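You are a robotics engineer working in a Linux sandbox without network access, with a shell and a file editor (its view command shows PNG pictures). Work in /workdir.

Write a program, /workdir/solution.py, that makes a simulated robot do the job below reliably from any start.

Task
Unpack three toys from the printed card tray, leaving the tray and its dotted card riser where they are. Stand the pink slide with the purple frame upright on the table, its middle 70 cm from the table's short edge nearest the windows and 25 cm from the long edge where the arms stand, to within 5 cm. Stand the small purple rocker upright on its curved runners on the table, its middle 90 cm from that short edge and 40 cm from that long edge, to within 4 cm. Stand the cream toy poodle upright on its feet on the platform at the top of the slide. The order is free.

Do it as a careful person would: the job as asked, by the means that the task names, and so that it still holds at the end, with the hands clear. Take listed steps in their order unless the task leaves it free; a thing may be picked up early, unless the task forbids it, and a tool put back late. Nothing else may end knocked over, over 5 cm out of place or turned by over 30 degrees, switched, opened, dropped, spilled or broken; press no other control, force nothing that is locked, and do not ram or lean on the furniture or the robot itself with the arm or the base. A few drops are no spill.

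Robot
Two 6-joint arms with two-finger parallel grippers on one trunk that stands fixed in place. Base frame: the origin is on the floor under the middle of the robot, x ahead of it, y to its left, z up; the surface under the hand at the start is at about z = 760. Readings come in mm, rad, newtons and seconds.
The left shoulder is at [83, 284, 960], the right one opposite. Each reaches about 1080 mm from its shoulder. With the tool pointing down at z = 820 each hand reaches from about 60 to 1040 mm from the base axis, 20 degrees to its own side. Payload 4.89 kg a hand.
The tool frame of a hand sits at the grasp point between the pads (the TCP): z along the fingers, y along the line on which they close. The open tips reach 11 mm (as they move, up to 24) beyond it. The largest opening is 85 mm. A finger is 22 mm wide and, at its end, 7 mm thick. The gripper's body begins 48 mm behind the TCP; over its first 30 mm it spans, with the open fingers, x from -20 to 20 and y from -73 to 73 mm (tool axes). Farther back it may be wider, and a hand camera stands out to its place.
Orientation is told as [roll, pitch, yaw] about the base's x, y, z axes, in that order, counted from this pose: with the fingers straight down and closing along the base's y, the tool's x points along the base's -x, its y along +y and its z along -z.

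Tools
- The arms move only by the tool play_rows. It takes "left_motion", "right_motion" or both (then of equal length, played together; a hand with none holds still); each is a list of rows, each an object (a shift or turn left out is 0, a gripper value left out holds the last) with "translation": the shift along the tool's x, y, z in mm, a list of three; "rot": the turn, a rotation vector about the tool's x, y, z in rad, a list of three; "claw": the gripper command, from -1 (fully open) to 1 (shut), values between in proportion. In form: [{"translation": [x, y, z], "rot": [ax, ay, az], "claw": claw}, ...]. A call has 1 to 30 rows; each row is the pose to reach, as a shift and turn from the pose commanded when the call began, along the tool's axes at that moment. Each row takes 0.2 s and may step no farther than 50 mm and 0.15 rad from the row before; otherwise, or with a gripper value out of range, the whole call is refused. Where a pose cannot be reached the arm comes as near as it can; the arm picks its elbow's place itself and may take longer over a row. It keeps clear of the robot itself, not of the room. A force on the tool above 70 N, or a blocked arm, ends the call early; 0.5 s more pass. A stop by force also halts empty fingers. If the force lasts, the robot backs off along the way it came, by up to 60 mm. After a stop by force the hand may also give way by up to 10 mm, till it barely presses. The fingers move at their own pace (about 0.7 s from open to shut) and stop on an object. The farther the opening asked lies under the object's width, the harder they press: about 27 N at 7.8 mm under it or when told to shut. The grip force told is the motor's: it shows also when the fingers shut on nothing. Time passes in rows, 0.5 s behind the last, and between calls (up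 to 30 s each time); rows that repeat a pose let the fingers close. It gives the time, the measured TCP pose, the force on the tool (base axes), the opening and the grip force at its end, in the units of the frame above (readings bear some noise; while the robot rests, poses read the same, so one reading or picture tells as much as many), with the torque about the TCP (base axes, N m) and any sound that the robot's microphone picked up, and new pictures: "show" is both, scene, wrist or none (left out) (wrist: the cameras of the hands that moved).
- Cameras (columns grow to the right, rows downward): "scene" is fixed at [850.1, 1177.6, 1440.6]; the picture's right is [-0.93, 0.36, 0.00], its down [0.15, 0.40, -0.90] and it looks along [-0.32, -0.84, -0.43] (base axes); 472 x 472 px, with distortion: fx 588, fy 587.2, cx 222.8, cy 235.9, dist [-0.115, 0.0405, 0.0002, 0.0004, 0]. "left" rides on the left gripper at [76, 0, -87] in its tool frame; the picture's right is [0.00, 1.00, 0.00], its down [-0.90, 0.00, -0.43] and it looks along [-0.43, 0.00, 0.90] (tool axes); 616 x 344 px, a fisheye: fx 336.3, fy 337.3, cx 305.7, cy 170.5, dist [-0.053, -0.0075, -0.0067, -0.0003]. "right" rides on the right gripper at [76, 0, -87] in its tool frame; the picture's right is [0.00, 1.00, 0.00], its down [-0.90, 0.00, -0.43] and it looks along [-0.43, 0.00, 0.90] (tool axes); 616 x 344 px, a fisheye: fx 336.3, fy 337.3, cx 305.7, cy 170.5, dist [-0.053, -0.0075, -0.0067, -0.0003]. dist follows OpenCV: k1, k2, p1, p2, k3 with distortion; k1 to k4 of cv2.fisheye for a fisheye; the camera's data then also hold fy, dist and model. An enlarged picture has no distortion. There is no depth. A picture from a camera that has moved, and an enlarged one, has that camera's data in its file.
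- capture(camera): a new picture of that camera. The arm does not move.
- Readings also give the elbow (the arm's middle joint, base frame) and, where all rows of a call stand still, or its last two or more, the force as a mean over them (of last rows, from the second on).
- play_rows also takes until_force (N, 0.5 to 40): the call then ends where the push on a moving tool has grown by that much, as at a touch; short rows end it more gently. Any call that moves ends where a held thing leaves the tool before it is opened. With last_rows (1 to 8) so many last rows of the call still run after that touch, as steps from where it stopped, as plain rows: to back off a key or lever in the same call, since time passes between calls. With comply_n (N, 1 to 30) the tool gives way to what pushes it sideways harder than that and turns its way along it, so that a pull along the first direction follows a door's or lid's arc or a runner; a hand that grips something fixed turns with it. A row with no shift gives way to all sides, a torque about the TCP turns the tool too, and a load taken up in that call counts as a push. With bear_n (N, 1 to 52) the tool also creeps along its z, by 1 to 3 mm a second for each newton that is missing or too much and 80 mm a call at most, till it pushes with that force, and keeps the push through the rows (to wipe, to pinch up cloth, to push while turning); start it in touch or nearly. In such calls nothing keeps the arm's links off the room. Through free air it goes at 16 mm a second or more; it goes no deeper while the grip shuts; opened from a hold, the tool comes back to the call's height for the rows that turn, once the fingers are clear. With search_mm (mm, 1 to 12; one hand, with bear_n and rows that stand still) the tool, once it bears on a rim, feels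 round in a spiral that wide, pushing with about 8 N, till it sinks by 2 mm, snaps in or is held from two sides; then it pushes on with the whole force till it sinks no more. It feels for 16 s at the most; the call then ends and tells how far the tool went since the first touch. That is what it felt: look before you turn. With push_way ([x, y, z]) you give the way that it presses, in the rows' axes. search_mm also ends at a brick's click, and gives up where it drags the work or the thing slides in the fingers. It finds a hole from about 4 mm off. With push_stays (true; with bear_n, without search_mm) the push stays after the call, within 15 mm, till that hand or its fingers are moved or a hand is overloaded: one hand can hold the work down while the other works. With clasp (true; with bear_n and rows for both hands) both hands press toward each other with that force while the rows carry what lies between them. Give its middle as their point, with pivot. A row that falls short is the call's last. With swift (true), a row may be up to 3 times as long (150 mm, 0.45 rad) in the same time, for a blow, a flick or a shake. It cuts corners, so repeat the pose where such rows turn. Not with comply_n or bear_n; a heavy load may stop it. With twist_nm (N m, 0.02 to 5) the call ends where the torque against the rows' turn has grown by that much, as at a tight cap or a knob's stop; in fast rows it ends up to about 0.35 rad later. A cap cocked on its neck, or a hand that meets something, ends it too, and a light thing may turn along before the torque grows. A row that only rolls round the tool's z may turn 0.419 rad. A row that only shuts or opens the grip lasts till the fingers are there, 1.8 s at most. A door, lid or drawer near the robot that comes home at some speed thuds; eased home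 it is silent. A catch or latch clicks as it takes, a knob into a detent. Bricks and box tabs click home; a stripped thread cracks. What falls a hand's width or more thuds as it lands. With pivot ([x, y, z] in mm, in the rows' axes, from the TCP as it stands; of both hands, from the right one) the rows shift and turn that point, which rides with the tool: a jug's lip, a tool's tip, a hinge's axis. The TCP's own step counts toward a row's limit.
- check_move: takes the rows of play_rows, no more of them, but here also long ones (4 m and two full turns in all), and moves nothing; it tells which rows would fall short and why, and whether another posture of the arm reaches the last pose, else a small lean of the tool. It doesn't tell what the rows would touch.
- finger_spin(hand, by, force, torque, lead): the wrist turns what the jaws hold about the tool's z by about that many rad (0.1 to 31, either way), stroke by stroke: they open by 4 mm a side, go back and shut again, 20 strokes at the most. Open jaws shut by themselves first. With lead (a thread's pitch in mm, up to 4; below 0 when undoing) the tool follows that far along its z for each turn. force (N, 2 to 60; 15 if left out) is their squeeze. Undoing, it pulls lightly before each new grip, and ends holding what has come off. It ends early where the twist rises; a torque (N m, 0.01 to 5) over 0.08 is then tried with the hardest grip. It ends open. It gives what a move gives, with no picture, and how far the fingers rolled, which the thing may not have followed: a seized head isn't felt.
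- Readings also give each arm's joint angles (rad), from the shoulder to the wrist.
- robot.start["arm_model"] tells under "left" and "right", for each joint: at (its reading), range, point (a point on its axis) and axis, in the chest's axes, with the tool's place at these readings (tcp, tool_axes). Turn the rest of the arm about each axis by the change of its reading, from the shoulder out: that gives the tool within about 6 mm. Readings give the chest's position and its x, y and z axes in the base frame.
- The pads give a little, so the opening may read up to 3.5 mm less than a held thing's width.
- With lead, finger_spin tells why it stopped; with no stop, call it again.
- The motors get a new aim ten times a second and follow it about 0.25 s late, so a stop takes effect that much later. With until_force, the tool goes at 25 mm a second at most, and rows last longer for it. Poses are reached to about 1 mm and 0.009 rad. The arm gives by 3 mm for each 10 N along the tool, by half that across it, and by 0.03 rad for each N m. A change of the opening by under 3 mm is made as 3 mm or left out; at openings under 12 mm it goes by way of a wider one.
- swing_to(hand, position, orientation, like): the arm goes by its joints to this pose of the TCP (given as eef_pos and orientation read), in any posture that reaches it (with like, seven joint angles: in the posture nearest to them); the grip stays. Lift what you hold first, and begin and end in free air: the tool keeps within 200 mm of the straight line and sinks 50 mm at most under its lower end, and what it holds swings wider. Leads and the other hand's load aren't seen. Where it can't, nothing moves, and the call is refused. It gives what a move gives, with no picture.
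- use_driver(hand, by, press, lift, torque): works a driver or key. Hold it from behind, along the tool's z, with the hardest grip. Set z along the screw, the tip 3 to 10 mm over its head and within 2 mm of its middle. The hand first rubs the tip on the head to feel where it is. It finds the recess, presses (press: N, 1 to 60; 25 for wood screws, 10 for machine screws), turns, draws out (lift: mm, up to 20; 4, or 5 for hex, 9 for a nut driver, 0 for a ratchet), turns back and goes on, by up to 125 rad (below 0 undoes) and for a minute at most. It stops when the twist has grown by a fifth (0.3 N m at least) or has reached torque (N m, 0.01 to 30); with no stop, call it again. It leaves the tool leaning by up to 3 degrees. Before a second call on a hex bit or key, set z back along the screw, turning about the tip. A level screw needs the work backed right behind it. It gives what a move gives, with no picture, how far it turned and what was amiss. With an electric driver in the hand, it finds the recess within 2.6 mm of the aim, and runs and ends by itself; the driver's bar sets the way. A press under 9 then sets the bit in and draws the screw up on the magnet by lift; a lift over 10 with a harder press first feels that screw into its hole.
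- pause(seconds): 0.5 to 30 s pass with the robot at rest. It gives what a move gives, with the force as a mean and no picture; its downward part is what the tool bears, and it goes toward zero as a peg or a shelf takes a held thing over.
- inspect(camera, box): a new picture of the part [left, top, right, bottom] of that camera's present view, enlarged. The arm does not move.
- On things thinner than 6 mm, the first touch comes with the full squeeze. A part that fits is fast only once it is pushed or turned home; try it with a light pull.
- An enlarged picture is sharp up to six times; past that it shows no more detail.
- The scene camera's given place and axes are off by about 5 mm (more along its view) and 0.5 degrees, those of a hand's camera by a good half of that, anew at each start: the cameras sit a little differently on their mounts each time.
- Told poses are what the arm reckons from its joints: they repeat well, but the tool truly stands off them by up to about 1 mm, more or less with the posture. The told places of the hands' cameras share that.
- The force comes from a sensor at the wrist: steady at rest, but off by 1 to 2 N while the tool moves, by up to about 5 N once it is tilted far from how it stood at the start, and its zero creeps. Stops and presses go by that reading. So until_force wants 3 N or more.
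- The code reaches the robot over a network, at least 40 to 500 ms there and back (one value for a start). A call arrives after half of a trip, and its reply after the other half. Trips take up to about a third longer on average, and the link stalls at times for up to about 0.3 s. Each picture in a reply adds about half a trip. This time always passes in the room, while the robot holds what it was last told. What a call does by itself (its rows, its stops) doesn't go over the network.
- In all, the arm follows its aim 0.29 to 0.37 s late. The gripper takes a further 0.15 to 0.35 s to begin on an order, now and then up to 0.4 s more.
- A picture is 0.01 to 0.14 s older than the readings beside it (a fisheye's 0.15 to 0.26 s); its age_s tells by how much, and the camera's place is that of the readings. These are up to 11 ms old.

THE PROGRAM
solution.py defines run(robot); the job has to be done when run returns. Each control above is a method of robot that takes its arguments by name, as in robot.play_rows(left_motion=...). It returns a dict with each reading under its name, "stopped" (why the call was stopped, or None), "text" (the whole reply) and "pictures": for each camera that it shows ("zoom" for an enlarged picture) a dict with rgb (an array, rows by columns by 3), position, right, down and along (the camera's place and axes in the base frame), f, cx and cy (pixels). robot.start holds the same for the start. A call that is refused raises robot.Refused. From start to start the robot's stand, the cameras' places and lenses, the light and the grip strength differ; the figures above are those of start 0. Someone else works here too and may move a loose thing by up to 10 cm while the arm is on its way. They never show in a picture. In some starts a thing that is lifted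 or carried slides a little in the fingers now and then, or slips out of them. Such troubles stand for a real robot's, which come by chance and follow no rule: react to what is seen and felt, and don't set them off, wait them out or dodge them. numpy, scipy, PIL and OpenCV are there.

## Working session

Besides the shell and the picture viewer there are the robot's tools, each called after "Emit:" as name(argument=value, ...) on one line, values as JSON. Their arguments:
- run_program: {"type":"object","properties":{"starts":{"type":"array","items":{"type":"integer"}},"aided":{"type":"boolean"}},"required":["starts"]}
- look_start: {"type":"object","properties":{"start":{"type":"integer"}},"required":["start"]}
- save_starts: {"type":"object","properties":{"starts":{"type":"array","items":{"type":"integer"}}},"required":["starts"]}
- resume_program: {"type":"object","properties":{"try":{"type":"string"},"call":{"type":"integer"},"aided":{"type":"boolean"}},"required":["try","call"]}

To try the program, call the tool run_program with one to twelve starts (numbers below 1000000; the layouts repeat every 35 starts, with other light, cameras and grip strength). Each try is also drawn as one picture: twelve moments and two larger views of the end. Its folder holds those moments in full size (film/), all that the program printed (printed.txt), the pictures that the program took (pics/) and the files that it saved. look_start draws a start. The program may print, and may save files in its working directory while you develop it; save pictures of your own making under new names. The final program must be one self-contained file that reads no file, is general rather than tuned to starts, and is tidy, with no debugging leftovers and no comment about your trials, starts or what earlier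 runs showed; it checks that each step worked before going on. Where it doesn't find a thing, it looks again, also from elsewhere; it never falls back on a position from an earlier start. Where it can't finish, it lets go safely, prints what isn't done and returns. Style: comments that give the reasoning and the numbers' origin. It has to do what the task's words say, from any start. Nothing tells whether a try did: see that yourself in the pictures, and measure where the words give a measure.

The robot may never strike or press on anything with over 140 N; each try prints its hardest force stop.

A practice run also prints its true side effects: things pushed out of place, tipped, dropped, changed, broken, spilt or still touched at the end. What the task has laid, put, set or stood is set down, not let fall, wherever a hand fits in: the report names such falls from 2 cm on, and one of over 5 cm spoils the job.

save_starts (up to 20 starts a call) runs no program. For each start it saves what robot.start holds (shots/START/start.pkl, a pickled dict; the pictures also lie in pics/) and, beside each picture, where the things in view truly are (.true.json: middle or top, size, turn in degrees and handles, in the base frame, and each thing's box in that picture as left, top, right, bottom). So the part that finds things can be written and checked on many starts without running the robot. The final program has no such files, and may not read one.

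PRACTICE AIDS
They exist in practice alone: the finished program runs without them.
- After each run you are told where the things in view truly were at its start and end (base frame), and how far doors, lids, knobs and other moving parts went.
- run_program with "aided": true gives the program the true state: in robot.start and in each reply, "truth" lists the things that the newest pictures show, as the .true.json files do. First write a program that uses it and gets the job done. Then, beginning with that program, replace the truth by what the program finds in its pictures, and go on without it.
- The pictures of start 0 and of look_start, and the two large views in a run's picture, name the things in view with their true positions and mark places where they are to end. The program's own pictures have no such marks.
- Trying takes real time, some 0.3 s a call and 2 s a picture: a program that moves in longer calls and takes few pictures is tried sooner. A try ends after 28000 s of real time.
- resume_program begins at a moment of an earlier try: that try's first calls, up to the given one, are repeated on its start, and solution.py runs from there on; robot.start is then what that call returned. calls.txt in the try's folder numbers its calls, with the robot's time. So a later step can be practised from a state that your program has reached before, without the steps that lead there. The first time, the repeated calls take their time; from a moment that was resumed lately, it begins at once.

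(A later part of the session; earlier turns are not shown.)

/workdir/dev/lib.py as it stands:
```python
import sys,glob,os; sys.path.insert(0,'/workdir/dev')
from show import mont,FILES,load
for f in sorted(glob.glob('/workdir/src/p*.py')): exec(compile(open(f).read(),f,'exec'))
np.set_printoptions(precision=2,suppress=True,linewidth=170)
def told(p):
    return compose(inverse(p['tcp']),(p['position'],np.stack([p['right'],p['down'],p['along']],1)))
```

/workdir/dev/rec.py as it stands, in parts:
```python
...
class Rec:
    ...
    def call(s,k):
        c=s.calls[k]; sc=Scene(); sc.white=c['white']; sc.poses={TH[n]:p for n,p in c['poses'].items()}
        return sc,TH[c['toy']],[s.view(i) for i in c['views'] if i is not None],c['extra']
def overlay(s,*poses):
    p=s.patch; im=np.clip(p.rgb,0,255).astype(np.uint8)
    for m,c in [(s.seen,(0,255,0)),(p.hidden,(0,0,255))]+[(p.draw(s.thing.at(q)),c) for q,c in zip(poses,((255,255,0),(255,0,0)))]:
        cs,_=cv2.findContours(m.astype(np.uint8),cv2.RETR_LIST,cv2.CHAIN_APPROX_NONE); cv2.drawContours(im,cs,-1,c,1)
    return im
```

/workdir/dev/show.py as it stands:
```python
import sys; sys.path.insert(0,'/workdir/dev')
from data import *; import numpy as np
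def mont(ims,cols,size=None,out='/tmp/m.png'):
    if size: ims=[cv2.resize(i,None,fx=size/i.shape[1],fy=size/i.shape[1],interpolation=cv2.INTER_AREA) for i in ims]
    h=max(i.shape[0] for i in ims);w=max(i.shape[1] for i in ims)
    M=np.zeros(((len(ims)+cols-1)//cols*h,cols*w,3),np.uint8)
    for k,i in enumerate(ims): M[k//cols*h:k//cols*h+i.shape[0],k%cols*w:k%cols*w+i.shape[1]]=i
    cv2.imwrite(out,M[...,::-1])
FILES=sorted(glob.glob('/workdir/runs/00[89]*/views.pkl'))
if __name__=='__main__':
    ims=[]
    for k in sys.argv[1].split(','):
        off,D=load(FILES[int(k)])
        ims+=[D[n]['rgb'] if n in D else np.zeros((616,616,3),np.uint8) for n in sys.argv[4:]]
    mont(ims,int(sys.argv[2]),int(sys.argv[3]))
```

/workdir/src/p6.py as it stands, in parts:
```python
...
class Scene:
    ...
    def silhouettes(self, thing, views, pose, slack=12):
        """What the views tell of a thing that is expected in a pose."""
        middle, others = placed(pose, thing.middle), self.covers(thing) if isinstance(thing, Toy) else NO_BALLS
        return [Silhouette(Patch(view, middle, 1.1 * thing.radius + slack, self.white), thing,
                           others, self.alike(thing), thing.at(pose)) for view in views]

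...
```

```bash
cd /workdir; cat src/p5.py src/p7.py
```

```text
# ---------------------------------------------------------------- the arm

class Stuck(Exception):
    """The job cannot go on."""


# The right arm as read off robot.start["arm_model"]: its foot, upper arm, forearm, the sideways
# offset of the wrist, the link between the wrist's joints, and from the wrist to the TCP.
FOOT, UPPER, FORE, OFFSET, LINK, HAND = np.array([60., -420, 960]), 425, 392.2, 134, 100, 242
LOW = np.array([-2.96, -1.65, 0.25, -1.15, 0.35, -3.05]) + 0.06     # joint ranges, less the stretched
HIGH = np.array([2.96, 1.95, 2.86, 4.76, 2.79, 3.05]) - 0.06        # elbow and the folded wrist


def joints_for(pose):
    """The joint angles with the elbow up, or None if the pose is out of reach."""
    p, R = pose
    z = R[:, 2]
    wrist = p - HAND * z - FOOT
    if np.hypot(*wrist[:2]) < OFFSET + 100:
        return None
    q0 = np.arctan2(wrist[1], wrist[0]) - np.arcsin(OFFSET / np.hypot(*wrist[:2]))
    out, side = np.array([np.cos(q0), np.sin(q0), 0]), np.array([-np.sin(q0), np.cos(q0), 0])
    link = unit(np.cross(z, side))
    a, b = (wrist - LINK * link) @ out, wrist[2] - LINK * link[2]
    bend = (a * a + b * b - UPPER ** 2 - FORE ** 2) / (2 * UPPER * FORE)
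    if abs(bend) > 1:
        return None
    q2 = np.arccos(bend)
    q1 = np.arctan2(a, b) - np.arctan2(FORE * np.sin(q2), UPPER + FORE * bend)
    q3 = q1 + q2 + np.pi - (np.arctan2(link @ out, link[2]) + np.pi / 2) % (2 * np.pi)
    n = np.cross(side, link)
    q = np.array([q0, q1, q2, q3, np.pi / 2 - np.arctan2(np.cross(n, z) @ link, n @ z),
                  np.arctan2(np.cross(R[:, 0], link) @ z, -link @ R[:, 0])])
    return q if np.all((LOW < q) & (q < HIGH)) else None


def arm_at(q):
    """The tool's axes at these joint angles, and the middles of the arm's three lowest joints."""
    out, side = np.array([np.cos(q[0]), np.sin(q[0]), 0]), np.array([-np.sin(q[0]), np.cos(q[0]), 0])
    upper, fore, link = (np.sin(a) * out + np.cos(a) * UP for a in (q[1], q[1] + q[2], q[1] + q[2] - q[3] + np.pi / 2))
    z = turn(link * (np.pi / 2 - q[4])) @ np.cross(side, link)
    x = turn(z * q[5]) @ -link
    forearm_end = FOOT + UPPER * upper + FORE * fore
    return np.stack([x, np.cross(z, x), z], axis=1), forearm_end + np.array(
        [0 * side, OFFSET * side, OFFSET * side + LINK * link])


def steps(poses, stride):
    """Rows from the first pose through the others, none longer than stride or 0.11 rad."""
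    rows = []
    for (pa, Ra), (pb, Rb) in zip(poses, poses[1:]):
        w = rotvec(Ra.T @ Rb)
        n = int(max(np.linalg.norm(pb - pa) / stride, np.linalg.norm(w) / 0.11)) + 1
        rows += [(pa + (pb - pa) * k / n, Ra @ turn(w * k / n)) for k in range(1, n + 1)]
    return rows


def upright_tool(position, yaw):
    """Fingers down; with yaw 0 the camera is on the robot's side of the hand."""
    return np.array(position, float), yawed(yaw) @ np.diag([-1., 1, -1])


class Arm:
    def __init__(self, robot, hand):
        self.robot, self.hand, self.reading = robot, hand, robot.start
        picture = robot.start['pictures'][hand]
        self.lens = {key: value for key, value in picture.items() if key != 'rgb'}
        self.mount = compose(inverse(self.pose), (
            np.array(picture['position']), np.stack([picture[k] for k in ('right', 'down', 'along')], axis=1)))

    @property
    def pose(self):
        return tool_pose(self.reading, self.hand)

    @property
    def width(self):
        return self.reading[self.hand + '_width']

    def rows(self, poses, **extra):
        rows, w, here = [], np.zeros(3), inverse(self.pose)
        for p, R in (compose(here, pose) for pose in poses):
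            short = rotvec(R)                                      # past half a turn, keep turning the same way
            w = min(short, short - 2 * np.pi * unit(short), key=lambda other: np.linalg.norm(other - w))
            rows.append({'translation': p.tolist(), 'rot': w.tolist(), **extra})
        return rows

    def follow(self, poses, stride=42, opening=None, **guard):
        """Go through the poses; False if the arm was stopped or fell short."""
        path = steps([self.pose, *poses], stride)
        claw = {} if opening is None else {'claw': 1 - 2 * opening / 85}
        for k in range(0, len(path), 25):                          # 25 rows turn by less than half a turn
            part = path[k:k + 25]
            # The repeated last row lets the arm settle, so that reading and picture agree.
            self.reading = self.robot.play_rows(**{self.hand + '_motion': self.rows(part + part[-1:], **claw)}, **guard)
            if self.reading['stopped'] or np.linalg.norm(self.pose[0] - part[-1][0]) > 5:
                return False
        return True

    def grip(self, opening):
        self.reading = self.robot.play_rows(**{self.hand + '_motion': [{'claw': 1 - 2 * opening / 85}]})

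    def may_go(self, poses):
        """Ask the robot, which also knows its own body and the other arm."""
        rows = self.rows(poses[::len(poses) // 25 + 1] + poses[-1:])
        try:
            return 'fall short' not in self.robot.check_move(**{self.hand + '_motion': rows})['text']
        except self.robot.Refused:
            return False

    def view(self, target=None, radius=None):
        """The whole fisheye picture, or an enlarged one of a ball round target."""
        if target is None:
            picture = self.robot.capture(camera=self.hand)['pictures'][self.hand]
        else:
            whole = View(self.lens, self.pose, self.width, self.mount)
            half = np.clip(radius / np.linalg.norm(target - whole.eye) * self.lens['f'], 30, 170)
            middle = np.clip(whole.project(target[None])[0], half, np.array([615, 343]) - half)
            box = [int(c) for c in (*(middle - half), *(middle + half))]
            picture = self.robot.inspect(camera=self.hand, box=box)['pictures']['zoom']
        return View(picture, self.pose, self.width, self.mount)


# ---------------------------------------------------------------- keeping clear

class Relief:
    """The height of what stands on the table, in 2 mm cells, as it is and widened by margins."""
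    CORNER, CELLS = np.array([0, -1250]), (650, 1050)

    def __init__(self, balls):
        height = np.full(self.CELLS, TABLE_Z, np.float32)
        for x, y, z, r in balls[np.argsort(balls[:, 2] + balls[:, 3])]:
            row, column = (np.array([x, y]) - self.CORNER) * 2                 # in quarter cells
            cv2.circle(height, (int(column), int(row)), int(2 * r), float(z + r), -1, shift=2)
        self.maps = {0: height}

    def height(self, points, margin=0):
        if margin not in self.maps:
            self.maps[margin] = cv2.dilate(self.maps[0], disc(margin / 2))
        row, column = np.clip((points[:, :2] - self.CORNER) / 2 + 0.5, 0, np.array(self.CELLS) - 1).astype(int).T
        return self.maps[margin][row, column]

    def room(self, points, margin=0):
        """How far the points could all sink before one of them touches."""
        return (points[:, 2] - self.height(points, margin)).min()

    def room_for_balls(self, balls, margin=0):
        return self.room(balls[:, :3] - balls[:, 3:] * UP, margin)

    def room_for_arm(self, pose, widths, margin):
        """The same for the gripper at these openings and the wrist; -inf if out of reach."""
        q = joints_for(pose)
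        if q is None:
            return -np.inf
        wrist = (arm_at(q)[1][:, None] + CORNERS * [45, 45, 70]).reshape(-1, 3)
        return min(self.room(wrist, 14), *(self.room(placed(pose, gripper_points(round(w))), margin) for w in widths))


def route(relief, start, goal, width, headroom, load=None, via=()):
    """Poses from start to goal that follow the relief with some headroom, straight up at the start
    and straight down at the end; none if there is no way.  load: balls in the tool's frame.
    The hand turns as it would on a straight way of the joints, which none of them overruns."""
    qa, qb = joints_for(start), joints_for(goal)
    if qb is None:
        return []
    corners = np.array([start[0], *via, goal[0]])
    way = np.r_[0, np.cumsum(np.linalg.norm(np.diff(corners[:, :2], axis=0), axis=1) + 1e-6)]
    swing = 3 if qa is None else np.abs(qb - qa).max()
    shares = np.linspace(0, 1, int(max(way[-1] / 12, swing / 0.06)) + 2)
    # With a way round, the hand turns only on the last leg, out in the open.
    late = way[-2] / way[-1] if len(via) else 0
    if late:
        shares = np.r_[np.linspace(0, late, int(way[-2] / 12) + 2)[:-1], late + (1 - late) * shares]
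    poses, least = [], []
    for share in shares:
        t = max(share - late, 0) / (1 - late)
        R = start[1] @ turn(rotvec(start[1].T @ goal[1]) * t) if qa is None else arm_at(qa + (qb - qa) * t)[0]
        p = np.array([np.interp(share * way[-1], way, c) for c in corners.T])
        # Things stand close together where a way begins and ends, so the margin grows from there.
        ends = min(np.linalg.norm(p - q[:3]) + 100 * np.linalg.norm(rotvec(R.T @ S)) for q, S in (start, goal))
        margin = 2 if ends < 15 else 6 if ends < 35 else 14
        room = relief.room(placed((p, R), gripper_points(round(width))), margin) - 10
        if load is not None:
            room = min(room, relief.room_for_balls(moved((p, R), load), margin + 2))
        poses.append((p, R))
        least.append(p[2] + max(headroom - room, 0))
    # Each sample also lifts its neighbours, so that the corners that the arm cuts stay clear.
    k = np.arange(len(poses))
    heights = (np.array(least) - 10 * np.maximum(np.abs(k[:, None] - k) - 1, 0)).max(axis=1)
    poses = [(np.r_[p[:2], z], R) for (p, R), z in zip(poses, heights)]
    if any(relief.room_for_arm(pose, [width], 2) < 0 for pose in poses[len(poses) // 2 * (qa is None):]):
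        return []
    return thinned(poses) + [goal]


def thinned(poses):
    """Every pose would make a row of its own; drop those that lie on the way between their neighbours."""
    kept = [poses[0]]
    for pose, following in zip(poses[1:], poses[2:]):
        a, b = pose[0] - kept[-1][0], following[0] - kept[-1][0]
        if (np.linalg.norm(b) > 40 or np.linalg.norm(np.cross(a, unit(b))) > 2
                or np.linalg.norm(rotvec(kept[-1][1].T @ following[1])) > 0.11):
            kept.append(pose)
    return kept + [poses[-1]]


# ---------------------------------------------------------------- planning a move

def backed(tool, by=50):
    """The pose from which the fingers come in straight, and to which they draw back."""
    return shifted(tool, -by * tool[1][:, 2])


class Planner:
    """How to take one toy and where to set it down, in the scene as it stands.  Costs are on the
    scale of the grasps': 1 is as bad as the fingers pointing 40 degrees off their best way."""

    def __init__(self, scene, toy, goals):
        self.scene, self.toy, self.goals, self.relief = scene, toy, goals, scene.relief(without=toy)

    def tightness(self, pose, grasp):
        """The cost of how little room the hand has round the toy in this pose; inf for none."""
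        tool, site = compose(pose, grasp.tool), grasp.site
        if tool[1][2, 2] > -0.4:                                   # the hand's body would be in the table
            return np.inf
        cost = np.inf
        for margin, price in ((2, 1), (4, 0.5), (8, 0)):
            room = min(self.relief.room_for_arm(backed(tool, by), (site.opening, site.width), margin) for by in (0, 25, 50))
            if room < 2:
                break
            cost = min(cost, price + max(1 - room / 8, 0))
        return cost

    def in_sight(self, pose, grasp, mount):
        """Whether the camera can see the toy before the fingers come in."""
        eye = compose(backed(compose(pose, grasp.tool)), mount)[0]
        return self.relief.room(np.linspace(eye, placed(pose, self.toy.middle), 80)[:-6]) > 0

    def crowding(self, place):
        """The cost of how near other things stand to the toy in this place."""
        rooms = [self.relief.room_for_balls(self.toy.at(place), margin) for margin in (8, 30, 60)]
        return np.inf if rooms[0] < -3 else 0.3 * sum(room < -3 for room in rooms)

    def free_spots(self):
        """The two nearest spots of bare table that are well inside it and on no other toy's goal."""
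        here, reach = self.scene.middle(self.toy), self.toy.radius + 70
        around = np.array([yawed(a) @ X * r for a in range(0, 360, 8) for r in np.linspace(0, reach, 10)])
        spots = [self.scene.on_table(a, b) for a in range(500, 1300, 50) for b in range(200, 451, 50)]
        spots = [spot for spot in spots if self.relief.height(spot + around, 14).max() == TABLE_Z
                 and all(np.linalg.norm(spot - self.scene.goal(other)) > other.radius + reach
                         for other in GOALS if other is not self.toy)]
        goal = self.scene.goal(self.toy if self.toy in GOALS else SLIDE)
        return sorted(spots, key=lambda spot: 1.5 * np.linalg.norm(spot - here) + np.linalg.norm(spot - goal))[:2]

    def stages(self):
        """Groups of places: first the goal, then rests on the open table, from which a new grip leads on."""
        spots = self.free_spots()
        return [self.goals] + [[self.toy.resting(down, yaw, spot) for down in stage for spot in spots for yaw in range(0, 360, 20)]
                               for stage in self.toy.stages]

    def placings(self, tool, grasp, places):
        """(cost, place) for the places in which a toy so held can be set down, best first."""
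        found, q = [], joints_for(tool)
        for place in places:
            cost = self.tightness(place, grasp)
            if cost < np.inf:
                travel = 0 if q is None else np.abs(joints_for(compose(place, grasp.tool)) - q).max()
                found.append((cost + self.crowding(place) + 0.4 * travel, place))
        return sorted((f for f in found if f[0] < np.inf), key=lambda f: f[0])

    def options(self, pose, places, price, mount):
        """(cost, grasp, place) for the ways from a pose to the places with the better grasps, best first."""
        found, least, grasps = [], np.inf, 0
        for grasp in sorted(self.toy.grasps, key=price):
            if grasps == 6 or price(grasp) > least:
                break
            cost = price(grasp) + self.tightness(pose, grasp)
            if cost < np.inf and self.in_sight(pose, grasp, mount):
                placings = self.placings(compose(pose, grasp.tool), grasp, places)
                found += [(cost + more, grasp, place) for more, place in placings]
                if placings:
                    least, grasps = min(least, cost + placings[0][0]), grasps + 1
        return sorted(found, key=lambda f: f[0])

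    def moves(self, mount, misses):
        """(grasp, place) in the order in which they are to be tried.  A stage short of the goal
        also costs what the move on from it will.  misses: how often each site has failed."""
        pose, stages, waiting = self.scene.poses[self.toy], self.stages(), []

        def price(grasp):
            return grasp.cost + 0.7 * misses[id(grasp.site)]

        for k, places in enumerate(stages):
            onward, found = {}, []
            for cost, grasp, place in self.options(pose, places, price, mount):
                if 0 < k < len(stages) - 1 and stages[k - 1]:
                    if id(place) not in onward:
                        onward[id(place)] = self.options(place, stages[k - 1][::2], price, mount)
                    if not onward[id(place)]:
                        continue
                    cost += onward[id(place)][0][0]
                found.append((cost + k ** 2, grasp, place))
                if len(found) == 12:
                    break
            waiting = sorted(waiting + found, key=lambda f: f[0])
            while waiting and (waiting[0][0] < 2.5 * (k + 1) or k == len(stages) - 1):
                yield waiting.pop(0)[1:]

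    def way(self, tool, grasp, place):
        """The way with the toy in hand, to hover over the place.  It stays low, and it leaves the
        tray over the low front flap, so that a toy that slips falls little and stays on the table."""
        toy, scene, held, via = self.toy, self.scene, inverse(grasp.tool), []
        middle = placed(compose(tool, held), toy.middle)
        if scene.in_tray(middle, toy.radius):
            a, b, _ = placed(inverse(scene.poses[TRAY]), middle)
            if b > -145 - toy.radius and abs(a) < 215:
                via = [tool[0] + scene.poses[TRAY][1] @ [np.clip(a, -100, 100) - a, out - b, 0]
                       for out in (0, -160 - toy.radius) if out < b - 30]
        hover = shifted(compose(place, grasp.tool), toy.headroom * UP)
        return route(self.relief, tool, hover, grasp.site.width, toy.headroom, moved(held, toy.balls), via)[:-1]
```

```bash
cd /workdir; cat src/p6.py
```

```text
# ---------------------------------------------------------------- what is where

WALLS, TRAY_FLOOR = tray_walls(), slab(220, 137, 2)
GOOD_FIT = 0.42                    # true fits cost 0.05 to 0.4, other things of the same colour more
# From the task: mm from the short edge and from the long edge, and the tolerance.
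GOALS = {SLIDE: (700, 250, 50), ROCKER: (900, 400, 40)}


class Scene:
    """What has been seen: the table's corner, the tray, the riser, the toys and the clutter."""

    def __init__(self):
        self.white, self.corner, self.poses, self.clutter = np.ones(3), None, {}, NO_BALLS

    def on_table(self, from_short_edge, from_long_edge):
        return placed(self.corner, np.array([from_long_edge, from_short_edge, 0]))

    def goal(self, toy):
        return self.on_table(*GOALS[toy][:2])

    def middle(self, thing):
        return placed(self.poses[thing], thing.middle)

    def find_corner(self, views):
        """The arms stand at a long edge, with the windows to their right.  The short edge is square
        to the long one, which is seen over a greater length and so gives the direction."""
        long_edge = table_edge(views, np.array([0, -550, TABLE_Z]), X, (100, 500), 400, np.arange(-8, 8.1, 0.5))
        if long_edge is None:
            return False
        point, inward = long_edge
        along = np.cross(UP, inward)
        short_edge = table_edge(views, point + 130 * inward, along, (-600, -150), 180, [0])
        if short_edge is None:
            return False
        self.corner = short_edge[0] - 130 * inward, np.stack([inward, along, UP], axis=1)
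        return True

    def covers(self, without=None):
        """Balls of all that stands up and may hide something."""
        parts = [thing.at(pose) for thing, pose in self.poses.items() if isinstance(thing, Toy) and thing is not without]
        return np.vstack(parts + [moved(self.poses[TRAY], WALLS) if TRAY in self.poses else NO_BALLS])

    def alike(self, thing):
        """Balls of the other toys that have this thing's colour."""
        return np.vstack([NO_BALLS] + [other.at(pose) for other, pose in self.poses.items()
                                       if other is not thing and other.colour == thing.colour])

    def relief(self, without=None, extra=NO_BALLS):
        parts = [self.covers(without), self.clutter, extra]
        if TRAY in self.poses:
            parts.append(moved(self.poses[TRAY], TRAY_FLOOR))
        if RISER in self.poses:
            parts.append(RISER.at(self.poses[RISER]) - [0, 0, 4, 0])
        return Relief(np.vstack(parts))

    def in_tray(self, points, margin=0):
        local = placed(inverse(self.poses[TRAY]), points)
        return np.all(np.abs(local[..., :2] - [25, 0]) < np.array([255, 145]) + margin, axis=-1)

    def support(self, point):
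        """The height of the flat thing under a point."""
        tops = [TABLE_Z]
        for thing, middle, half in ((TRAY, (10, 0, 2), (220, 137)), (RISER, (0, 0, 32), (67, 42)),
                                    (SLIDE, PLATFORM, (26, 25))):
            if thing in self.poses and self.poses[thing][1][2, 2] > 0.98:
                local = placed(inverse(self.poses[thing]), point) - middle
                if np.all(np.abs(local[:2]) < half) and local[2] > 0:
                    tops.append(point[2] - local[2])
        return max(tops)

    def silhouettes(self, thing, views, pose, slack=12):
        """What the views tell of a thing that is expected in a pose."""
        middle, others = placed(pose, thing.middle), self.covers(thing) if isinstance(thing, Toy) else NO_BALLS
        return [Silhouette(Patch(view, middle, 1.1 * thing.radius + slack, self.white), thing,
                           others, self.alike(thing), thing.at(pose)) for view in views]

    def plan_view(self, view, height, cell=3):
        """A view redrawn on a level plane: the plane's points, their colours, and which it shows."""
        x, y = np.meshgrid(np.arange(100, 1050, cell), np.arange(-1000, 700, cell), indexing='ij')
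        points = np.dstack([x, y, np.full(x.shape, height)])
        rgb, inside = view.colours(points)
        return points, cv2.GaussianBlur(rgb, (0, 0), 0.6), inside

    def blobs(self, thing, views, near):
        """Places with about as much of a thing's colour as it shows, the likeliest first."""
        colour, area = {SLIDE: ('purple', 8000), ROCKER: ('purple', 1400), POODLE: ('cream', 600),
                        TRAY: ('green', 60000), RISER: ('red', 7000)}[thing]                   # mm^2
        height, found = TABLE_Z + 30, []
        for view in views:
            points, rgb, inside = self.plan_view(view, height)
            mask = colour_masks(rgb, self.white)[colour] & inside
            if thing is POODLE:
                mask = morph(morph(mask, cv2.MORPH_CLOSE, 1), cv2.MORPH_OPEN, 1)   # not the card's cut edges
            mask = mask.astype(np.uint8)
            rays = self.alike(thing)[:, :3] - view.eye
            for x, y, _ in (view.eye + rays * (height - view.eye[2]) / rays[:, 2:] - points[0, 0]) / 3:
                cv2.circle(mask, (int(y), int(x)), 3, 0, -1)
            count, labels = cv2.connectedComponents(morph(mask, cv2.MORPH_DILATE, 1).astype(np.uint8))
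            for k in np.flatnonzero(np.bincount(labels[mask > 0], minlength=count) * 9 > area / 6):
                blob = points[(labels == k) & (mask > 0)]
                middle = blob.mean(axis=0)
                found.append((abs(np.log(len(blob) * 9 / area)) + np.linalg.norm(middle[:2] - near[:2]) / 150, middle))
        places = []
        for _, middle in sorted(found, key=lambda f: f[0]):
            if all(np.linalg.norm(middle - other) > thing.radius for other in places):
                places.append(middle)
        return places

    def find_flat(self, thing, views, near):
        """Find the tray or the riser, which can only slide and turn."""
        for place in self.blobs(thing, views, near)[:2]:
            place = np.r_[place[:2], TABLE_Z + thing.blob[2]]
            seen = [Silhouette(Patch(view, place, 1.1 * thing.spread + 20, self.white), thing) for view in views]
            fits = [refine(seen, (place - yawed(a) @ thing.blob, yawed(a)), np.geomspace(thing.radius / 4, 5, 16), LEVEL, every=3)
                    for a in range(0, 360, 30)]
            pose = min(fits, key=lambda f: f[1])[0]
            seen = self.silhouettes(thing, views, pose)
            pose, cost = refine(seen, pose, [6] * 4 + [4] * 6, LEVEL)
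            if cost < 0.5 and max(s.share_seen(pose) for s in seen) > 0.4:
                return pose
        return None

    def find_tray(self, views, near):
        tray = self.find_flat(TRAY, views, near)
        if tray is None:
            return False
        seat = placed(tray, RISER_SEAT)
        self.poses[TRAY], riser = tray, self.find_flat(RISER, views, seat)
        if riser is not None:
            if riser[1][:, 0] @ tray[1][:, 0] < 0:                 # it looks the same from both ends
                riser = riser[0], yawed(180) @ riser[1]
            self.poses[RISER] = riser
            # The riser's outline is the sharper one; while it sits in its corner it places the walls.
            if np.linalg.norm(riser[0] - seat) < 11 and angle(riser[1][:, 0], tray[1][:, 0]) < 2:
                self.poses[TRAY] = shifted(riser, -riser[1] @ RISER_SEAT)
        return RISER in self.poses

    def map_clutter(self, views):
        """Columns over whatever else has a colour in every view, as high as all views allow."""
        known, standing, columns = self.relief().height, None, []
        for level in range(5, 260, 20):
            shown = bare = 0
            for view in views:
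                points, rgb, inside = self.plan_view(view, TABLE_Z + level, 8)
                u, v = chroma(rgb, self.white)
                inside &= rgb.max(axis=2) > 0.4 * np.median(rgb[inside])       # the black fingers hide
                plain = ~morph(np.hypot(u, v) > 0.16, cv2.MORPH_DILATE, 1 if level > 5 else 0)
                shown, bare = shown + inside, bare | (inside & plain)
            if standing is None:
                local = placed(inverse(self.corner), points)
                standing = (morph((shown > 0) & (bare == 0), cv2.MORPH_OPEN, 1) & (local[..., 0] > 10) & (local[..., 1] > 10)
                            & ~self.in_tray(points, 45) & (known(points.reshape(-1, 3), 14) == TABLE_Z).reshape(shown.shape))
            standing = standing & (bare == 0)
            columns.append(np.c_[points[standing] + 10 * UP, np.full(standing.sum(), 8)])
        self.clutter = np.vstack(columns)

    def identify(self, toy, views, place):
        """The toy's pose from views of a place, or None if what is there is not this toy."""
        others, alike = self.covers(toy), self.alike(toy)
        for _ in range(2):
            seen = [Silhouette(Patch(view, place, 1.1 * toy.spread + 15, self.white), toy, others, alike)
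                    for view in views]
            seen = [s for s in seen if s.ray is not None]
            if len(seen) < 2:
                return None
            place = crossing(np.array([s.patch.eye for s in seen]), np.array([s.ray for s in seen]))
            if not -25 < place[2] - TABLE_Z < 170:
                return None
        pose = search(seen, place)[0]
        seen = self.silhouettes(toy, views, pose)
        pose, cost = self.settled(toy, seen, *refine(seen, pose, FINE))
        # Small toys look much alike from both ends; prefer the pose last known where it fits as well.
        if toy in self.poses:
            again = self.settled(toy, seen, *refine(seen, self.poses[toy], FINE))
            if again[1] < cost + 0.03:
                pose, cost = again
        if cost < GOOD_FIT and np.mean([s.share_seen(pose) for s in seen]) > 0.4:
            return pose
        return None

    def settled(self, toy, seen, pose, cost):
        """A toy close to one of its rests on a flat thing is in that rest: put it there exactly."""
        middle = placed(pose, toy.middle)
        down = pose[1] @ max(toy.rests, key=lambda d: -pose[1][2] @ d)
        R = align(down, -UP) @ pose[1]
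        level = middle - R @ toy.middle, R
        balls = toy.at(level)
        gap = (balls[:, 2] - balls[:, 3]).min() - self.support(middle)
        if angle(down, -UP) < 16 and abs(gap) < 10:
            resting = refine(seen, shifted(level, -gap * UP), FINE, LEVEL)
            if resting[1] < cost + 0.08:
                return resting
        return pose, cost

    def confirm(self, toy, view):
        """The toy's pose from one close view, if it is still about where it was; else None."""
        seen = self.silhouettes(toy, [view], self.poses[toy], 20)
        pose, cost = refine(seen, self.poses[toy], [8, 8, 6, 6] + FINE, LEVEL)
        return pose if cost < GOOD_FIT + 0.1 and seen[0].share_seen(pose) > 0.2 else None

    def in_hand(self, toy, view, held, site):
        """The toy's pose in the tool's frame; held itself unless it has plainly shifted.  Between
        two pads it can only slide along them and swing about the line on which they close."""
        pose, (x, axis, z) = compose(view.tool, held), view.tool[1].T
        pivot = placed(pose, site.point)
        patch = Patch(view, placed(pose, toy.middle), 1.4 * toy.radius + 12, self.white)
        # Against the glow of the slide, no other toy's outline is to be trusted.
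        behind = SLIDE.at(self.poses[SLIDE]) + [0, 0, 0, 6] if toy is not SLIDE and SLIDE in self.poses else NO_BALLS
        seen = [Silhouette(patch, toy, NO_BALLS, np.vstack([self.alike(toy), behind]), toy.at(pose))]
        freedom = np.array([[*x, 0, 0, 0], [*z, 0, 0, 0], [0, 0, 0, *axis]]).T

        def change(fit):
            return placed(fit, site.point) - pivot, np.linalg.norm(rotvec(pose[1].T @ fit[1]))

        def judged(fit):
            """One view leaves the distance vague, so a change must earn itself, and so must hiding;
            and nothing slides up into the hand."""
            slid, swung = change(fit)
            return (refine(seen, fit, [])[1] + 0.3 * (1 - seen[0].share_seen(fit))
                    + np.linalg.norm(slid) / toy.radius / 6 + max(-slid @ z - 2, 0) / 30 + swung / 12)

        fits = [pose]
        for degrees, out in itertools.product((0, -25, 25, -50, 50, -80, 80), (0, toy.radius / 4)):
            R = turn(axis * np.radians(degrees))
            start = pivot + out * z + R @ (pose[0] - pivot), R @ pose[1]
            fits.append(refine(seen, start, [toy.radius / 12] * 6 + FINE, freedom, pivot, len(toy.balls) // 400 + 1)[0])
        best = min(fits, key=judged)
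        slid, swung = change(best)
        # The touch at the set-down takes up smaller shifts, and all three toys right themselves from 12 degrees.
        if (np.linalg.norm(slid) > 8 or swung > 0.21) and judged(best) < judged(pose) - 0.06 and seen[0].share_seen(best) > 0.4:
            return compose(inverse(view.tool), best)
        return held
```

```bash
cd /workdir; cat src/p8.py; cat dev/hooks.py
```

```text
# ---------------------------------------------------------------- the job

TOYS = (SLIDE, ROCKER, POODLE)     # the slide frees the way to the others, and carries the poodle
# Wide views as (eye, where it looks): the table's corner twice, the goals twice, the tray.
SURVEY = [((400, -480, 1280), (400, -480)), ((620, -620, 1230), (520, -680)), ((520, -150, 1250), (720, -150)),
          ((420, 50, 1250), (560, 200)), ((380, 130, 1280), (380, 130))]
ELSEWHERE = [np.array(shift) for shift in ((0, 0, 0), (-50, 60, -40), (40, -80, -60))]
# Turns of the hand for close views; the camera's tilt makes them views from different sides.
ROUNDS = [(-90, 0, 90, -45, 45, -135), (-135, -45, 45, 135, 0, -90), (-110, -20, 70, 20, -160, 160)]


def apart(toy, a, b):
    """How far a toy's middle has gone between two poses."""
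    return np.linalg.norm(placed(a, toy.middle) - placed(b, toy.middle))


class Job:
    def __init__(self, robot):
        self.robot, self.arm, self.scene = robot, Arm(robot, 'right'), Scene()
        self.misses = Counter()                                    # failed holds, by site
        self.last_seen, self.unconfirmed, self.holding = {}, {}, None

    # ---- looking

    def go(self, goal, opening=85):
        """Take the empty hand to a pose, well above all that is known."""
        way = route(self.scene.relief(), self.arm.pose, goal, max(opening, self.arm.width), 50)
        if not (way and self.arm.may_go(way)):
            return False
        return self.arm.follow(way[:1]) and self.arm.follow(way[1:], opening=opening)

    def wide_views(self, stations, shift):
        views = []
        for eye, target in stations:
            along = unit(np.array([*target, TABLE_Z]) - eye)
            right = unit(np.cross(X, along))
            camera = eye + shift, np.stack([right, np.cross(along, right), along], axis=1)
            if self.go(compose(camera, inverse(self.arm.mount))):
                views.append(self.arm.view())
        return views

    def close_views(self, place, radius, yaws, count=3, distance=330):
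        views, (eye, axes) = [], self.arm.mount
        for yaw in yaws:
            R = upright_tool(place, yaw)[1]
            if len(views) < count and self.go((place - R @ (eye + distance * axes[:, 2]), R)):
                views.append(self.arm.view(place, radius))
        return views

    def park_left_arm(self):
        """One hand does the job; the other waits high up and out to its side."""
        left, park = Arm(self.robot, 'left'), upright_tool((250, 800, 1150), 70)
        if not left.follow([shifted(left.pose, max(park[0][2] - left.pose[0][2], 0) * UP), park]):
            print('The left arm did not get fully out of the way.')
        self.arm.reading = left.reading

    def survey(self):
        scene, arm, views = self.scene, self.arm, []
        for shift in ELSEWHERE:
            views = self.wide_views(SURVEY, shift)
            if len(views) < 4:
                continue
            table = np.median(np.vstack([v.picture['rgb'][100:200, 200:420].reshape(-1, 3) for v in views[:3]]), axis=0)
            scene.white = table / table[1]
            if scene.find_corner(views[:2]) and scene.find_tray(views[-2:], views[-1].eye):
                break
        else:
            raise Stuck("the table's corner or the tray was not found")
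        toys_end = placed(scene.poses[TRAY], np.array([-100, 15, 30]))
        close = self.close_views(toys_end, 190, (-100, -35, 30, 95, -135, 0, 60), 4, 370)
        arm.mount = correct_mount(close, arm.mount)
        views = [View(v.picture, v.tool, v.width, arm.mount) for v in views + close]
        views, close = views[:-len(close)], views[-len(close):]
        scene.find_corner(views[:2])
        scene.find_tray(views[-2:], scene.middle(TRAY))
        for toy in TOYS:
            self.last_seen[toy] = toys_end
            for place in scene.blobs(toy, views[-2:], toys_end)[:3]:
                pose = scene.identify(toy, close, place)
                if pose is not None:
                    scene.poses[toy], self.last_seen[toy] = pose, placed(pose, toy.middle)
                    break
            else:
                self.locate(toy)
        scene.map_clutter(views)

    def examine(self, toy, place, yaws):
        views = self.close_views(place, toy.spread + 45, yaws)
        pose = self.scene.identify(toy, views, place)
        if pose is not None:
            self.scene.poses[toy], self.last_seen[toy] = pose, placed(pose, toy.middle)
        return pose is not None

    def locate(self, toy):
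        """Look where the toy should be; failing that, look round from above and try what has its colour."""
        scene, near = self.scene, self.last_seen[toy]
        if self.examine(toy, near, ROUNDS[0]):
            return True
        x, y = np.clip(near[:2], (330, -600), (560, 250))          # where the camera can look straight down
        for shift, yaws in zip(ELSEWHERE, ROUNDS[1:] + ROUNDS[:1]):
            stations = [((x, y - 80, 1230), near[:2]), ((x - 30, y + 40, 1250), near[:2])]
            views = self.wide_views(stations + (SURVEY if shift.any() else []), shift)
            if any(self.examine(toy, place, yaws) for place in scene.blobs(toy, views, near)[:3]):
                return True
        scene.poses.pop(toy, None)
        return False

    def look_round(self, moved_toy):
        """A toy is not where it was left: whatever else is near may have been moved with it."""
        scene = self.scene
        if scene.in_tray(scene.middle(moved_toy), 100):
            x, y, _ = scene.middle(TRAY)
            for shift in ELSEWHERE:
                views = self.wide_views([((x + 40, y - 200, 1250), (x + 40, y - 50)), ((x, y - 120, 1280), (x, y - 120))], shift)
                if scene.find_tray(views, scene.middle(TRAY)):
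                    break
        for toy in TOYS:
            if toy is not moved_toy and np.linalg.norm(self.last_seen[toy] - scene.middle(moved_toy)) < 300:
                self.locate(toy)

    # ---- judging

    def in_place(self, toy):
        """Whether the toy, as last seen, stands as the task asks, with 12 mm of the tolerance left
        for what the cameras get wrong."""
        scene = self.scene
        if toy not in scene.poses or toy is POODLE and not self.in_place(SLIDE):
            return False
        origin, R = scene.poses[toy]
        if toy is POODLE:
            off = placed(inverse(scene.poses[SLIDE]), origin) - PLATFORM
            return angle(R[:, 2], UP) < 15 and np.all(np.abs(off) < (20, 18, 8))
        return (angle(R[:, 2], UP) < 20 and abs(origin[2] - TABLE_Z) < 8
                and np.linalg.norm((scene.middle(toy) - scene.goal(toy))[:2]) < GOALS[toy][2] - 12)

    def goals(self, toy):
        """The poses in which the toy may end.  The poodle faces along the slide, so that the
        fingers that hold its nose and tail stay out from between the plates."""
        if toy is not POODLE:
            return [toy.resting(-UP, yaw, self.scene.goal(toy)) for yaw in range(0, 360, 15)]
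        return [compose(self.scene.poses[SLIDE], (PLATFORM, yawed(yaw))) for yaw in (0, 180) if self.in_place(SLIDE)]

    def poodle_hinders(self):
        """Whether the poodle is on a slide that has yet to be moved, or on the slide's goal."""
        scene, poodle = self.scene, self.last_seen[POODLE]
        if self.in_place(SLIDE) or scene.in_tray(poodle):
            return False
        return (np.linalg.norm(poodle - scene.goal(SLIDE)) < 130
                or poodle[2] > TABLE_Z + 45 and np.linalg.norm(poodle - self.last_seen[SLIDE]) < 230)

    # ---- handling

    def move(self, toy):
        """One pick and one set-down, to the goal or a stage nearer to it; False if there is no way."""
        scene, arm = self.scene, self.arm
        planner, relief = Planner(scene, toy, self.goals(toy)), scene.relief()
        for grasp, place in planner.moves(arm.mount, self.misses):
            tool, opening = compose(scene.poses[toy], grasp.tool), grasp.site.opening
            way_in, way_on = route(relief, arm.pose, backed(tool), opening, 40), planner.way(tool, grasp, place)
            if way_in and way_on and arm.may_go([*way_in, tool]) and arm.may_go([tool, *way_on]):
                if arm.follow(way_in, 30, opening) and self.pick(toy, grasp):
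                    self.carry(planner, grasp, place, way_on)
                return True
        return False

    def pick(self, toy, grasp):
        scene, arm, site = self.scene, self.arm, grasp.site
        pose, start = scene.poses[toy], arm.pose
        # Someone may have moved it meanwhile.  Where a second look from above has shown that
        # nobody did, it was the close view that was poor.
        if toy not in self.unconfirmed or apart(toy, self.unconfirmed.pop(toy), pose) > 4:
            seen = scene.confirm(toy, arm.view(scene.middle(toy), toy.radius + 30))
            if seen is None or apart(toy, seen, pose) > 7 or angle(seen[1] @ site.closing, pose[1] @ site.closing) > 10:
                self.unconfirmed[toy] = pose
                return False
        if arm.follow([compose(pose, grasp.tool)], 5, until_force=6):
            arm.grip(0)
            if abs(arm.width - site.width) < 4.5:                  # the pads give by up to 3.5 mm
                self.holding = site
                return True
            arm.grip(site.opening)
        self.misses[id(site)] += 1
        arm.follow([start], 15)
        return False

    def carry(self, planner, grasp, place, way):
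        """Lift, go in short legs, and see after each how the toy sits in the fingers."""
        scene, arm, toy, site = self.scene, self.arm, planner.toy, grasp.site
        for legs in range(40):
            length = 6 if legs else 1
            went, way, held = arm.follow(way[:length], 20), way[length:], inverse(grasp.tool)
            scene.poses[toy] = compose(arm.pose, held)
            if arm.width < site.width / 4:                         # it has slipped out
                self.misses[id(site)] += 0.5
                self.last_seen[toy] = np.r_[scene.middle(toy)[:2], scene.support(scene.middle(toy)) + 20]
                self.holding = None
                del scene.poses[toy]
                return
            seen = scene.in_hand(toy, arm.view() if toy is SLIDE else arm.view(scene.middle(toy), toy.radius + 35), held, site)
            if not went or legs > 15:                              # settle for the nearest bare table
                planner.goals = []
            if seen is not held or not went:
                grasp = grasp._replace(tool=inverse(seen))
                place, way = self.replan(planner, grasp)
            if not way and place is not None and scene.support(placed(place, toy.middle)) > TABLE_Z + 50:
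                if self.platform_stands(place) and self.lower(toy, grasp, strict=True):
                    break
                # The slide may now be anywhere within 10 cm: keep over all that and stand the poodle aside.
                anywhere = [*scene.middle(SLIDE)[:2], TABLE_Z + 138 - 200, 200]
                planner.goals, planner.relief = [], scene.relief(toy, anywhere)
                place, way = self.replan(planner, grasp)
            if not way:
                self.lower(toy, grasp)
                break
        scene.poses[toy] = compose(arm.pose, inverse(grasp.tool))
        self.last_seen[toy] = scene.middle(toy)
        self.let_go()

    def replan(self, planner, grasp):
        """A new place and the way there.  If no rest suits the hold, the toy is put down as it hangs."""
        arm, toy = self.arm, planner.toy
        now = compose(arm.pose, inverse(grasp.tool))
        as_it_hangs = [shifted(now, (spot - placed(now, toy.middle)) * [1, 1, 0] - UP * (now[0][2] - TABLE_Z))
                       for spot in planner.free_spots()]
        fitting = (place for places in planner.stages() for _, place in planner.placings(arm.pose, grasp, places)[:4])
        for place in itertools.chain(fitting, as_it_hangs):
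            way = planner.way(arm.pose, grasp, place)
            if way and arm.may_go(way):
                return place, way
        return None, []

    def platform_stands(self, place):
        seen = self.scene.confirm(SLIDE, self.arm.view())
        return seen is not None and np.linalg.norm(placed(seen, PLATFORM) - place[0]) < 7

    def lower(self, toy, grasp, strict=False):
        """Down till the toy bears on something; strict: go back up unless that is at the right height."""
        arm, start = self.arm, self.arm.pose
        drop = self.scene.relief(toy).room_for_balls(toy.at(compose(start, inverse(grasp.tool))))
        touched = self.feel_down(drop + (8 if strict else 30))
        if strict and not (touched and start[0][2] - arm.pose[0][2] > drop - 14):
            arm.follow([start], 15)
            return False
        return True

    def feel_down(self, depth):
        """Rows of 1.5 mm keep the push at the touch near 10 N, in spite of the arm's lag."""
        return not self.arm.follow([shifted(self.arm.pose, -depth * UP)], 1.5, until_force=4)

    def let_go(self):
        self.arm.grip(min(max(self.holding.opening, self.arm.width + 14), 85))
        self.holding = None
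        self.arm.follow([backed(self.arm.pose)], 12)

    def bring(self, toy):
        """Look and move in turn till the toy is seen in place; True if nothing had to be done."""
        for attempt in range(7):
            before = self.last_seen[toy]
            if not self.locate(toy):
                return False
            if np.linalg.norm(self.last_seen[toy] - before) > 15:
                self.look_round(toy)
            if self.in_place(toy):
                return attempt == 0
            if toy is SLIDE and self.poodle_hinders() or toy is POODLE and not (self.in_place(SLIDE) or self.poodle_hinders()):
                return False
            if not self.move(toy):
                return False
        return False

    def work(self):
        self.park_left_arm()
        self.survey()
        # The last round only looks: it finds all three in place after the last touch.
        for _ in range(4):
            if all([self.bring(toy) for toy in TOYS]):
                return

    def leave(self):
        """Set down what the hand still holds, and go up out of the way."""
        if self.holding:
            self.feel_down(self.arm.pose[0][2] - TABLE_Z)
            self.let_go()
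        self.arm.follow([shifted(self.arm.pose, max(TABLE_Z + 300 - self.arm.pose[0][2], 0) * UP)])


def run(robot):
    job = Job(robot)
    for step in (job.work, job.leave):
        try:
            step()
        except (Stuck, robot.Refused) as trouble:
            print('Stopped:', trouble)
    undone = [toy.name for toy in TOYS if not job.in_place(toy)]
    print('Not in place: ' + ', '.join(undone) if undone else 'All three toys stand where they should.')


# ======================= DEV ONLY =======================
import pickle, time, traceback
LOG, VIEWS, TRUTH, CLOCK = [], [], {}, [0]
HT = {'slide': 138, 'rocker': 45, 'poodle': 38}
np.set_printoptions(precision=1, suppress=True, linewidth=200)
def log(*a): LOG.append('%6.1f ' % CLOCK[0] + ' '.join(str(x) for x in a))
def yaw_of(R): return round(np.degrees(np.arctan2(R[1, 0], R[0, 0])))
def versus(toy, pose):
    if pose is None: return 'NONE'
    c = placed(pose, UP * HT[toy.name] / 2); o = '%s y%d t%d' % (c.round().astype(int), yaw_of(pose[1]), angle(pose[1][:, 2], UP))
    t = TRUTH.get('toy ' + toy.name)
    if t: o += ' | err %s y%+d t%d/%d' % ((c - t['centre']).round().astype(int), (yaw_of(pose[1]) - t['yaw'] + 90) % 180 - 90, angle(pose[1][:, 2], UP), t['tilt'])
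    return o
class Spy:
    def __init__(s, robot): s.r, s.start, s.Refused, s.n = robot, robot.start, robot.Refused, 0
    def __getattr__(s, name):
        def call(**k):
            r = getattr(s.r, name)(**k); s.n += 1
            CLOCK[0] = r.get('clock', CLOCK[0])
            for t in r.get('truth') or []: TRUTH[t['name']] = t
            if r.get('stopped'): log('   #%d stop:' % s.n, r['stopped'][:60], 'F', r.get('right_wrist_force'), 'at', r.get('right_eef_pos'))
            if name == 'check_move' and 'fall short' in r['text']: log('   check:', r['text'][r['text'].find('fall short'):][:110].replace('\n', ' '))
            if name == 'play_rows':
                for l in r['text'].split('\n'):
                    if 'reach' in l or 'sound' in l.lower() or 'heard' in l: log('   #%d' % s.n, l[:130])
            return r
        return call
COST = [0]
def wrap(cls, name, after):
    f = getattr(cls, name)
    def g(self, *a, **k):
        t0 = time.process_time(); r = f(self, *a, **k); after(self, r, time.process_time() - t0, *a); return r
    setattr(cls, name, g)
def keep(arm, v, dt, *a):
    v.no = len(VIEWS); p = dict(v.picture); p['rgb'] = cv2.imencode('.png', p['rgb'])[1]
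    VIEWS.append(dict(picture=p, tool=v.tool, width=v.width, mount=arm.mount, clock=CLOCK[0],
                      truth={n: t for n, t in TRUTH.items() if n.startswith(('toy', 'dotted', 'printed'))}))
CALLS = []
def note(kind, sc, toy, views, *extra):
    CALLS.append(dict(kind=kind, toy=toy.name, views=[getattr(v, 'no', None) for v in views], poses={t.name: p for t, p in sc.poses.items()}, white=sc.white, extra=extra))
    return '@%d' % (len(CALLS) - 1)
_refine = refine
def refine(*a, **k):
    r = _refine(*a, **k); COST[0] = r[1]; return r
def site_no(toy, site): return [id(s) for s in toy.sites].index(id(site))
wrap(Arm, 'view', keep)
wrap(Arm, 'grip', lambda s, r, dt, w: log('  grip', w, '->', s.width, s.reading['right_grip_force'], 'z', s.pose[0][2]))
wrap(Scene, 'identify', lambda s, r, dt, toy, views, place: log(' identify', note('identify', s, toy, views, place), toy.name, len(views), 'c%.2f' % COST[0], versus(toy, r) if r is not None else 'NONE at %s' % place))
wrap(Scene, 'confirm', lambda s, r, dt, toy, view: log(' confirm', note('confirm', s, toy, [view]), toy.name, 'c%.2f' % COST[0], versus(toy, r)))
wrap(Scene, 'in_hand', lambda s, r, dt, toy, view, held, site: log('  in_hand', note('in_hand', s, toy, [view], held, site_no(toy, site)), 'same' if r is held else 'CHANGED', 'w', view.width, versus(toy, compose(view.tool, r))))
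wrap(Scene, 'find_corner', lambda s, r, dt, *a: log('corner', r and (s.corner[0], round(np.degrees(np.arctan2(s.corner[1][1, 0], s.corner[1][0, 0])), 1))))
wrap(Scene, 'find_tray', lambda s, r, dt, *a: log('tray', r, [(s.poses[t][0][:2], yaw_of(s.poses[t][1]), TRUTH.get(n, {}).get('centre')) for t, n in ((TRAY, 'printed card tray'), (RISER, 'dotted card riser')) if t in s.poses]))
wrap(Job, 'pick', lambda s, r, dt, toy, g: log('PICK', toy.name, 'site', site_no(toy, g.site), 'z', (g.tool[1][:, 2] * 10).round(), 'x', (g.tool[1][:, 0] * 10).round(), 'c%.1f' % g.cost, r))
wrap(Job, 'move', lambda s, r, dt, toy: r or log('NO MOVE', toy.name))
wrap(Job, 'replan', lambda s, r, dt, pl, g: log('  replan', versus(pl.toy, r[0]).split('|')[0]))
wrap(Job, 'lower', lambda s, r, dt, toy, g: log('SET', toy.name, r, versus(toy, compose(s.arm.pose, inverse(g.tool))).split('|')[0]))
wrap(Job, 'go', lambda s, r, dt, goal, *a: r or log('   no go', goal[0], yaw_of(-goal[1])))
_run, _init, JOB = run, Job.__init__, []
def init(s, robot): _init(s, robot); JOB.append(s)
Job.__init__ = init
def run(robot):
    try: _run(Spy(robot))
    except Exception: log(traceback.format_exc()); print(traceback.format_exc()[-700:])
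    log('end cpu %.0f' % time.process_time())
    open('log.txt', 'w').write('\n'.join(LOG) + '\n')
    pickle.dump(dict(views=VIEWS, calls=CALLS, clutter=JOB[0].scene.clutter), open('rec.pkl', 'wb'))
```

```bash
cd /workdir; cat dev/rec.py dev/ov.py dev/lg.sh dev/sub.py; ls runs; grep -h "identify.*poodle" runs/012*/log.txt
```

```text
from lib import *
import pickle
TH={t.name:t for t in (SLIDE,ROCKER,POODLE,TRAY,RISER)}
HT={'slide':138,'rocker':45,'poodle':38}
class Rec:
    def __init__(s,run):
        s.dir=glob.glob(f'/workdir/runs/{run}*')[0]; s.d=pickle.load(open(s.dir+'/rec.pkl','rb')); s.calls=s.d['calls']
    def view(s,k):
        v=s.d['views'][k]; p=dict(v['picture']); p['rgb']=cv2.imdecode(p['rgb'],1); V=View(p,v['tool'],v['width'],v['mount']); V.truth=v['truth']; V.no=k; return V
    def call(s,k):
        c=s.calls[k]; sc=Scene(); sc.white=c['white']; sc.poses={TH[n]:p for n,p in c['poses'].items()}
        return sc,TH[c['toy']],[s.view(i) for i in c['views'] if i is not None],c['extra']
def overlay(s,*poses):
    p=s.patch; im=np.clip(p.rgb,0,255).astype(np.uint8)
    for m,c in [(s.seen,(0,255,0)),(p.hidden,(0,0,255))]+[(p.draw(s.thing.at(q)),c) for q,c in zip(poses,((255,255,0),(255,0,0)))]:
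        cs,_=cv2.findContours(m.astype(np.uint8),cv2.RETR_LIST,cv2.CHAIN_APPROX_NONE); cv2.drawContours(im,cs,-1,c,1)
    return im
from rec import *
import sys
ims=[]
for a in sys.argv[1:]:
    run,ks=a.split(':'); R=Rec(run)
    for k in map(int,ks.split(',')):
        sc,toy,V,ex=R.call(k); kind=R.calls[k]['kind']
        if kind=='in_hand':
            pose=compose(V[0].tool,ex[0]); h=sc.in_hand(toy,V[0],ex[0],toy.sites[ex[1]])
            ims.append(overlay(sc.silhouettes(toy,V,pose,.3*toy.radius+12)[0],pose,compose(V[0].tool,h))); continue
        pose=sc.poses.get(toy) or (ex[0]-toy.middle,np.eye(3))
        ims+=[overlay(s,pose) for s in sc.silhouettes(toy,V,pose,20)]
mont(ims,4,300)
#!/bin/bash
# lg.sh runprefix : condensed logs
for d in /workdir/runs/$1*; do echo "== $(basename $d)"; grep -v -E "no go|check:|  grip [1-9]|corner|^ *[0-9.]+ tray True" $d/log.txt | sed -E 's/stop: stopped in row [0-9]+ \(right hand\): the force on the tool changed?/touch/; s/  +/ /g' | cut -c1-${2:-130}; done
def sub(p,a,b):
    p=p if p.startswith('/') else '/workdir/src/'+p; s=open(p).read(); assert s.count(a)==1,(p,a,s.count(a)); open(p,'w').write(s.replace(a,b))
def between(p,a,b,new):
    p=p if p.startswith('/') else '/workdir/src/'+p; s=open(p).read(); i=s.index(a); j=s.index(b,i) if b else len(s); open(p,'w').write(s[:i]+new+s[j:])
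003_start0
004_start0
005_start0
005_start1
005_start2
006_start1
006_start3
007_start1
008_start2
009_start11
009_start13
009_start2
009_start4
009_start5
009_start7
010_start13
011_start0
012_start1
012_start4
012_start5
  57.6  identify @2 poodle 4 c0.07 [278 136 811] y100 t0 | err [0 0 0] y+0 t0/0
 353.5  identify @27 poodle 3 c0.10 [278 136 811] y100 t0 | err [ 0 -1  0] y+0 t0/0
 423.5  identify @35 poodle 3 c0.30 [ 543 -211  866] y46 t0 | err [ 0 -1  1] y+2 t0/0
 518.3  identify @38 poodle 3 c0.31 [ 543 -211  866] y46 t0 | err [ 0 -1  1] y+2 t0/0
  48.0  identify @2 poodle 4 c0.07 [328 187 811] y100 t0 | err [0 1 0] y+0 t0/0
 368.9  identify @32 poodle 3 c0.08 [328 187 811] y99 t0 | err [0 1 0] y-1 t0/0
 430.5  identify @40 poodle 3 c0.38 [ 601 -176  866] y42 t0 | err [ 1 -2  1] y+3 t0/0
 518.9  identify @43 poodle 3 c0.39 [ 600 -176  866] y40 t0 | err [ 0 -2  1] y+1 t0/0
  57.9  identify @2 poodle 4 c0.07 [279 187 811] y100 t0 | err [1 1 0] y+0 t0/0
 348.8  identify @27 poodle 3 c0.10 [279 187 811] y100 t0 | err [1 0 0] y+0 t0/0
 414.4  identify @35 poodle 3 c0.22 [ 542 -160  866] y45 t0 | err [ 1 -1  1] y+1 t0/0
 509.6  identify @38 poodle 3 c0.24 [ 542 -159  866] y45 t0 | err [1 0 1] y+1 t0/0
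```

```bash
cd /workdir/dev; cat lib.py; cat > /tmp/a.py <<'E'
from rec import *
ims=[]
for run,k in (('012_start4',43),('012_start1',38)):
    sc,toy,V,ex=Rec(run).call(k)
    pose=sc.poses[toy]
    for s in sc.silhouettes(toy,V,pose,12):
        ims.append(np.clip(s.patch.rgb,0,255).astype(np.uint8))
    for s in sc.silhouettes(toy,V,pose,12):
        ims.append(overlay(s,pose))
mont(ims,6,256)
E
cp /tmp/a.py t_a.py; python3 t_a.py
```

```text
import sys,glob,os; sys.path.insert(0,'/workdir/dev')
from show import mont,FILES,load
for f in sorted(glob.glob('/workdir/src/p*.py')): exec(compile(open(f).read(),f,'exec'))
np.set_printoptions(precision=2,suppress=True,linewidth=170)
def told(p):
    return compose(inverse(p['tcp']),(p['position'],np.stack([p['right'],p['down'],p['along']],1)))
```

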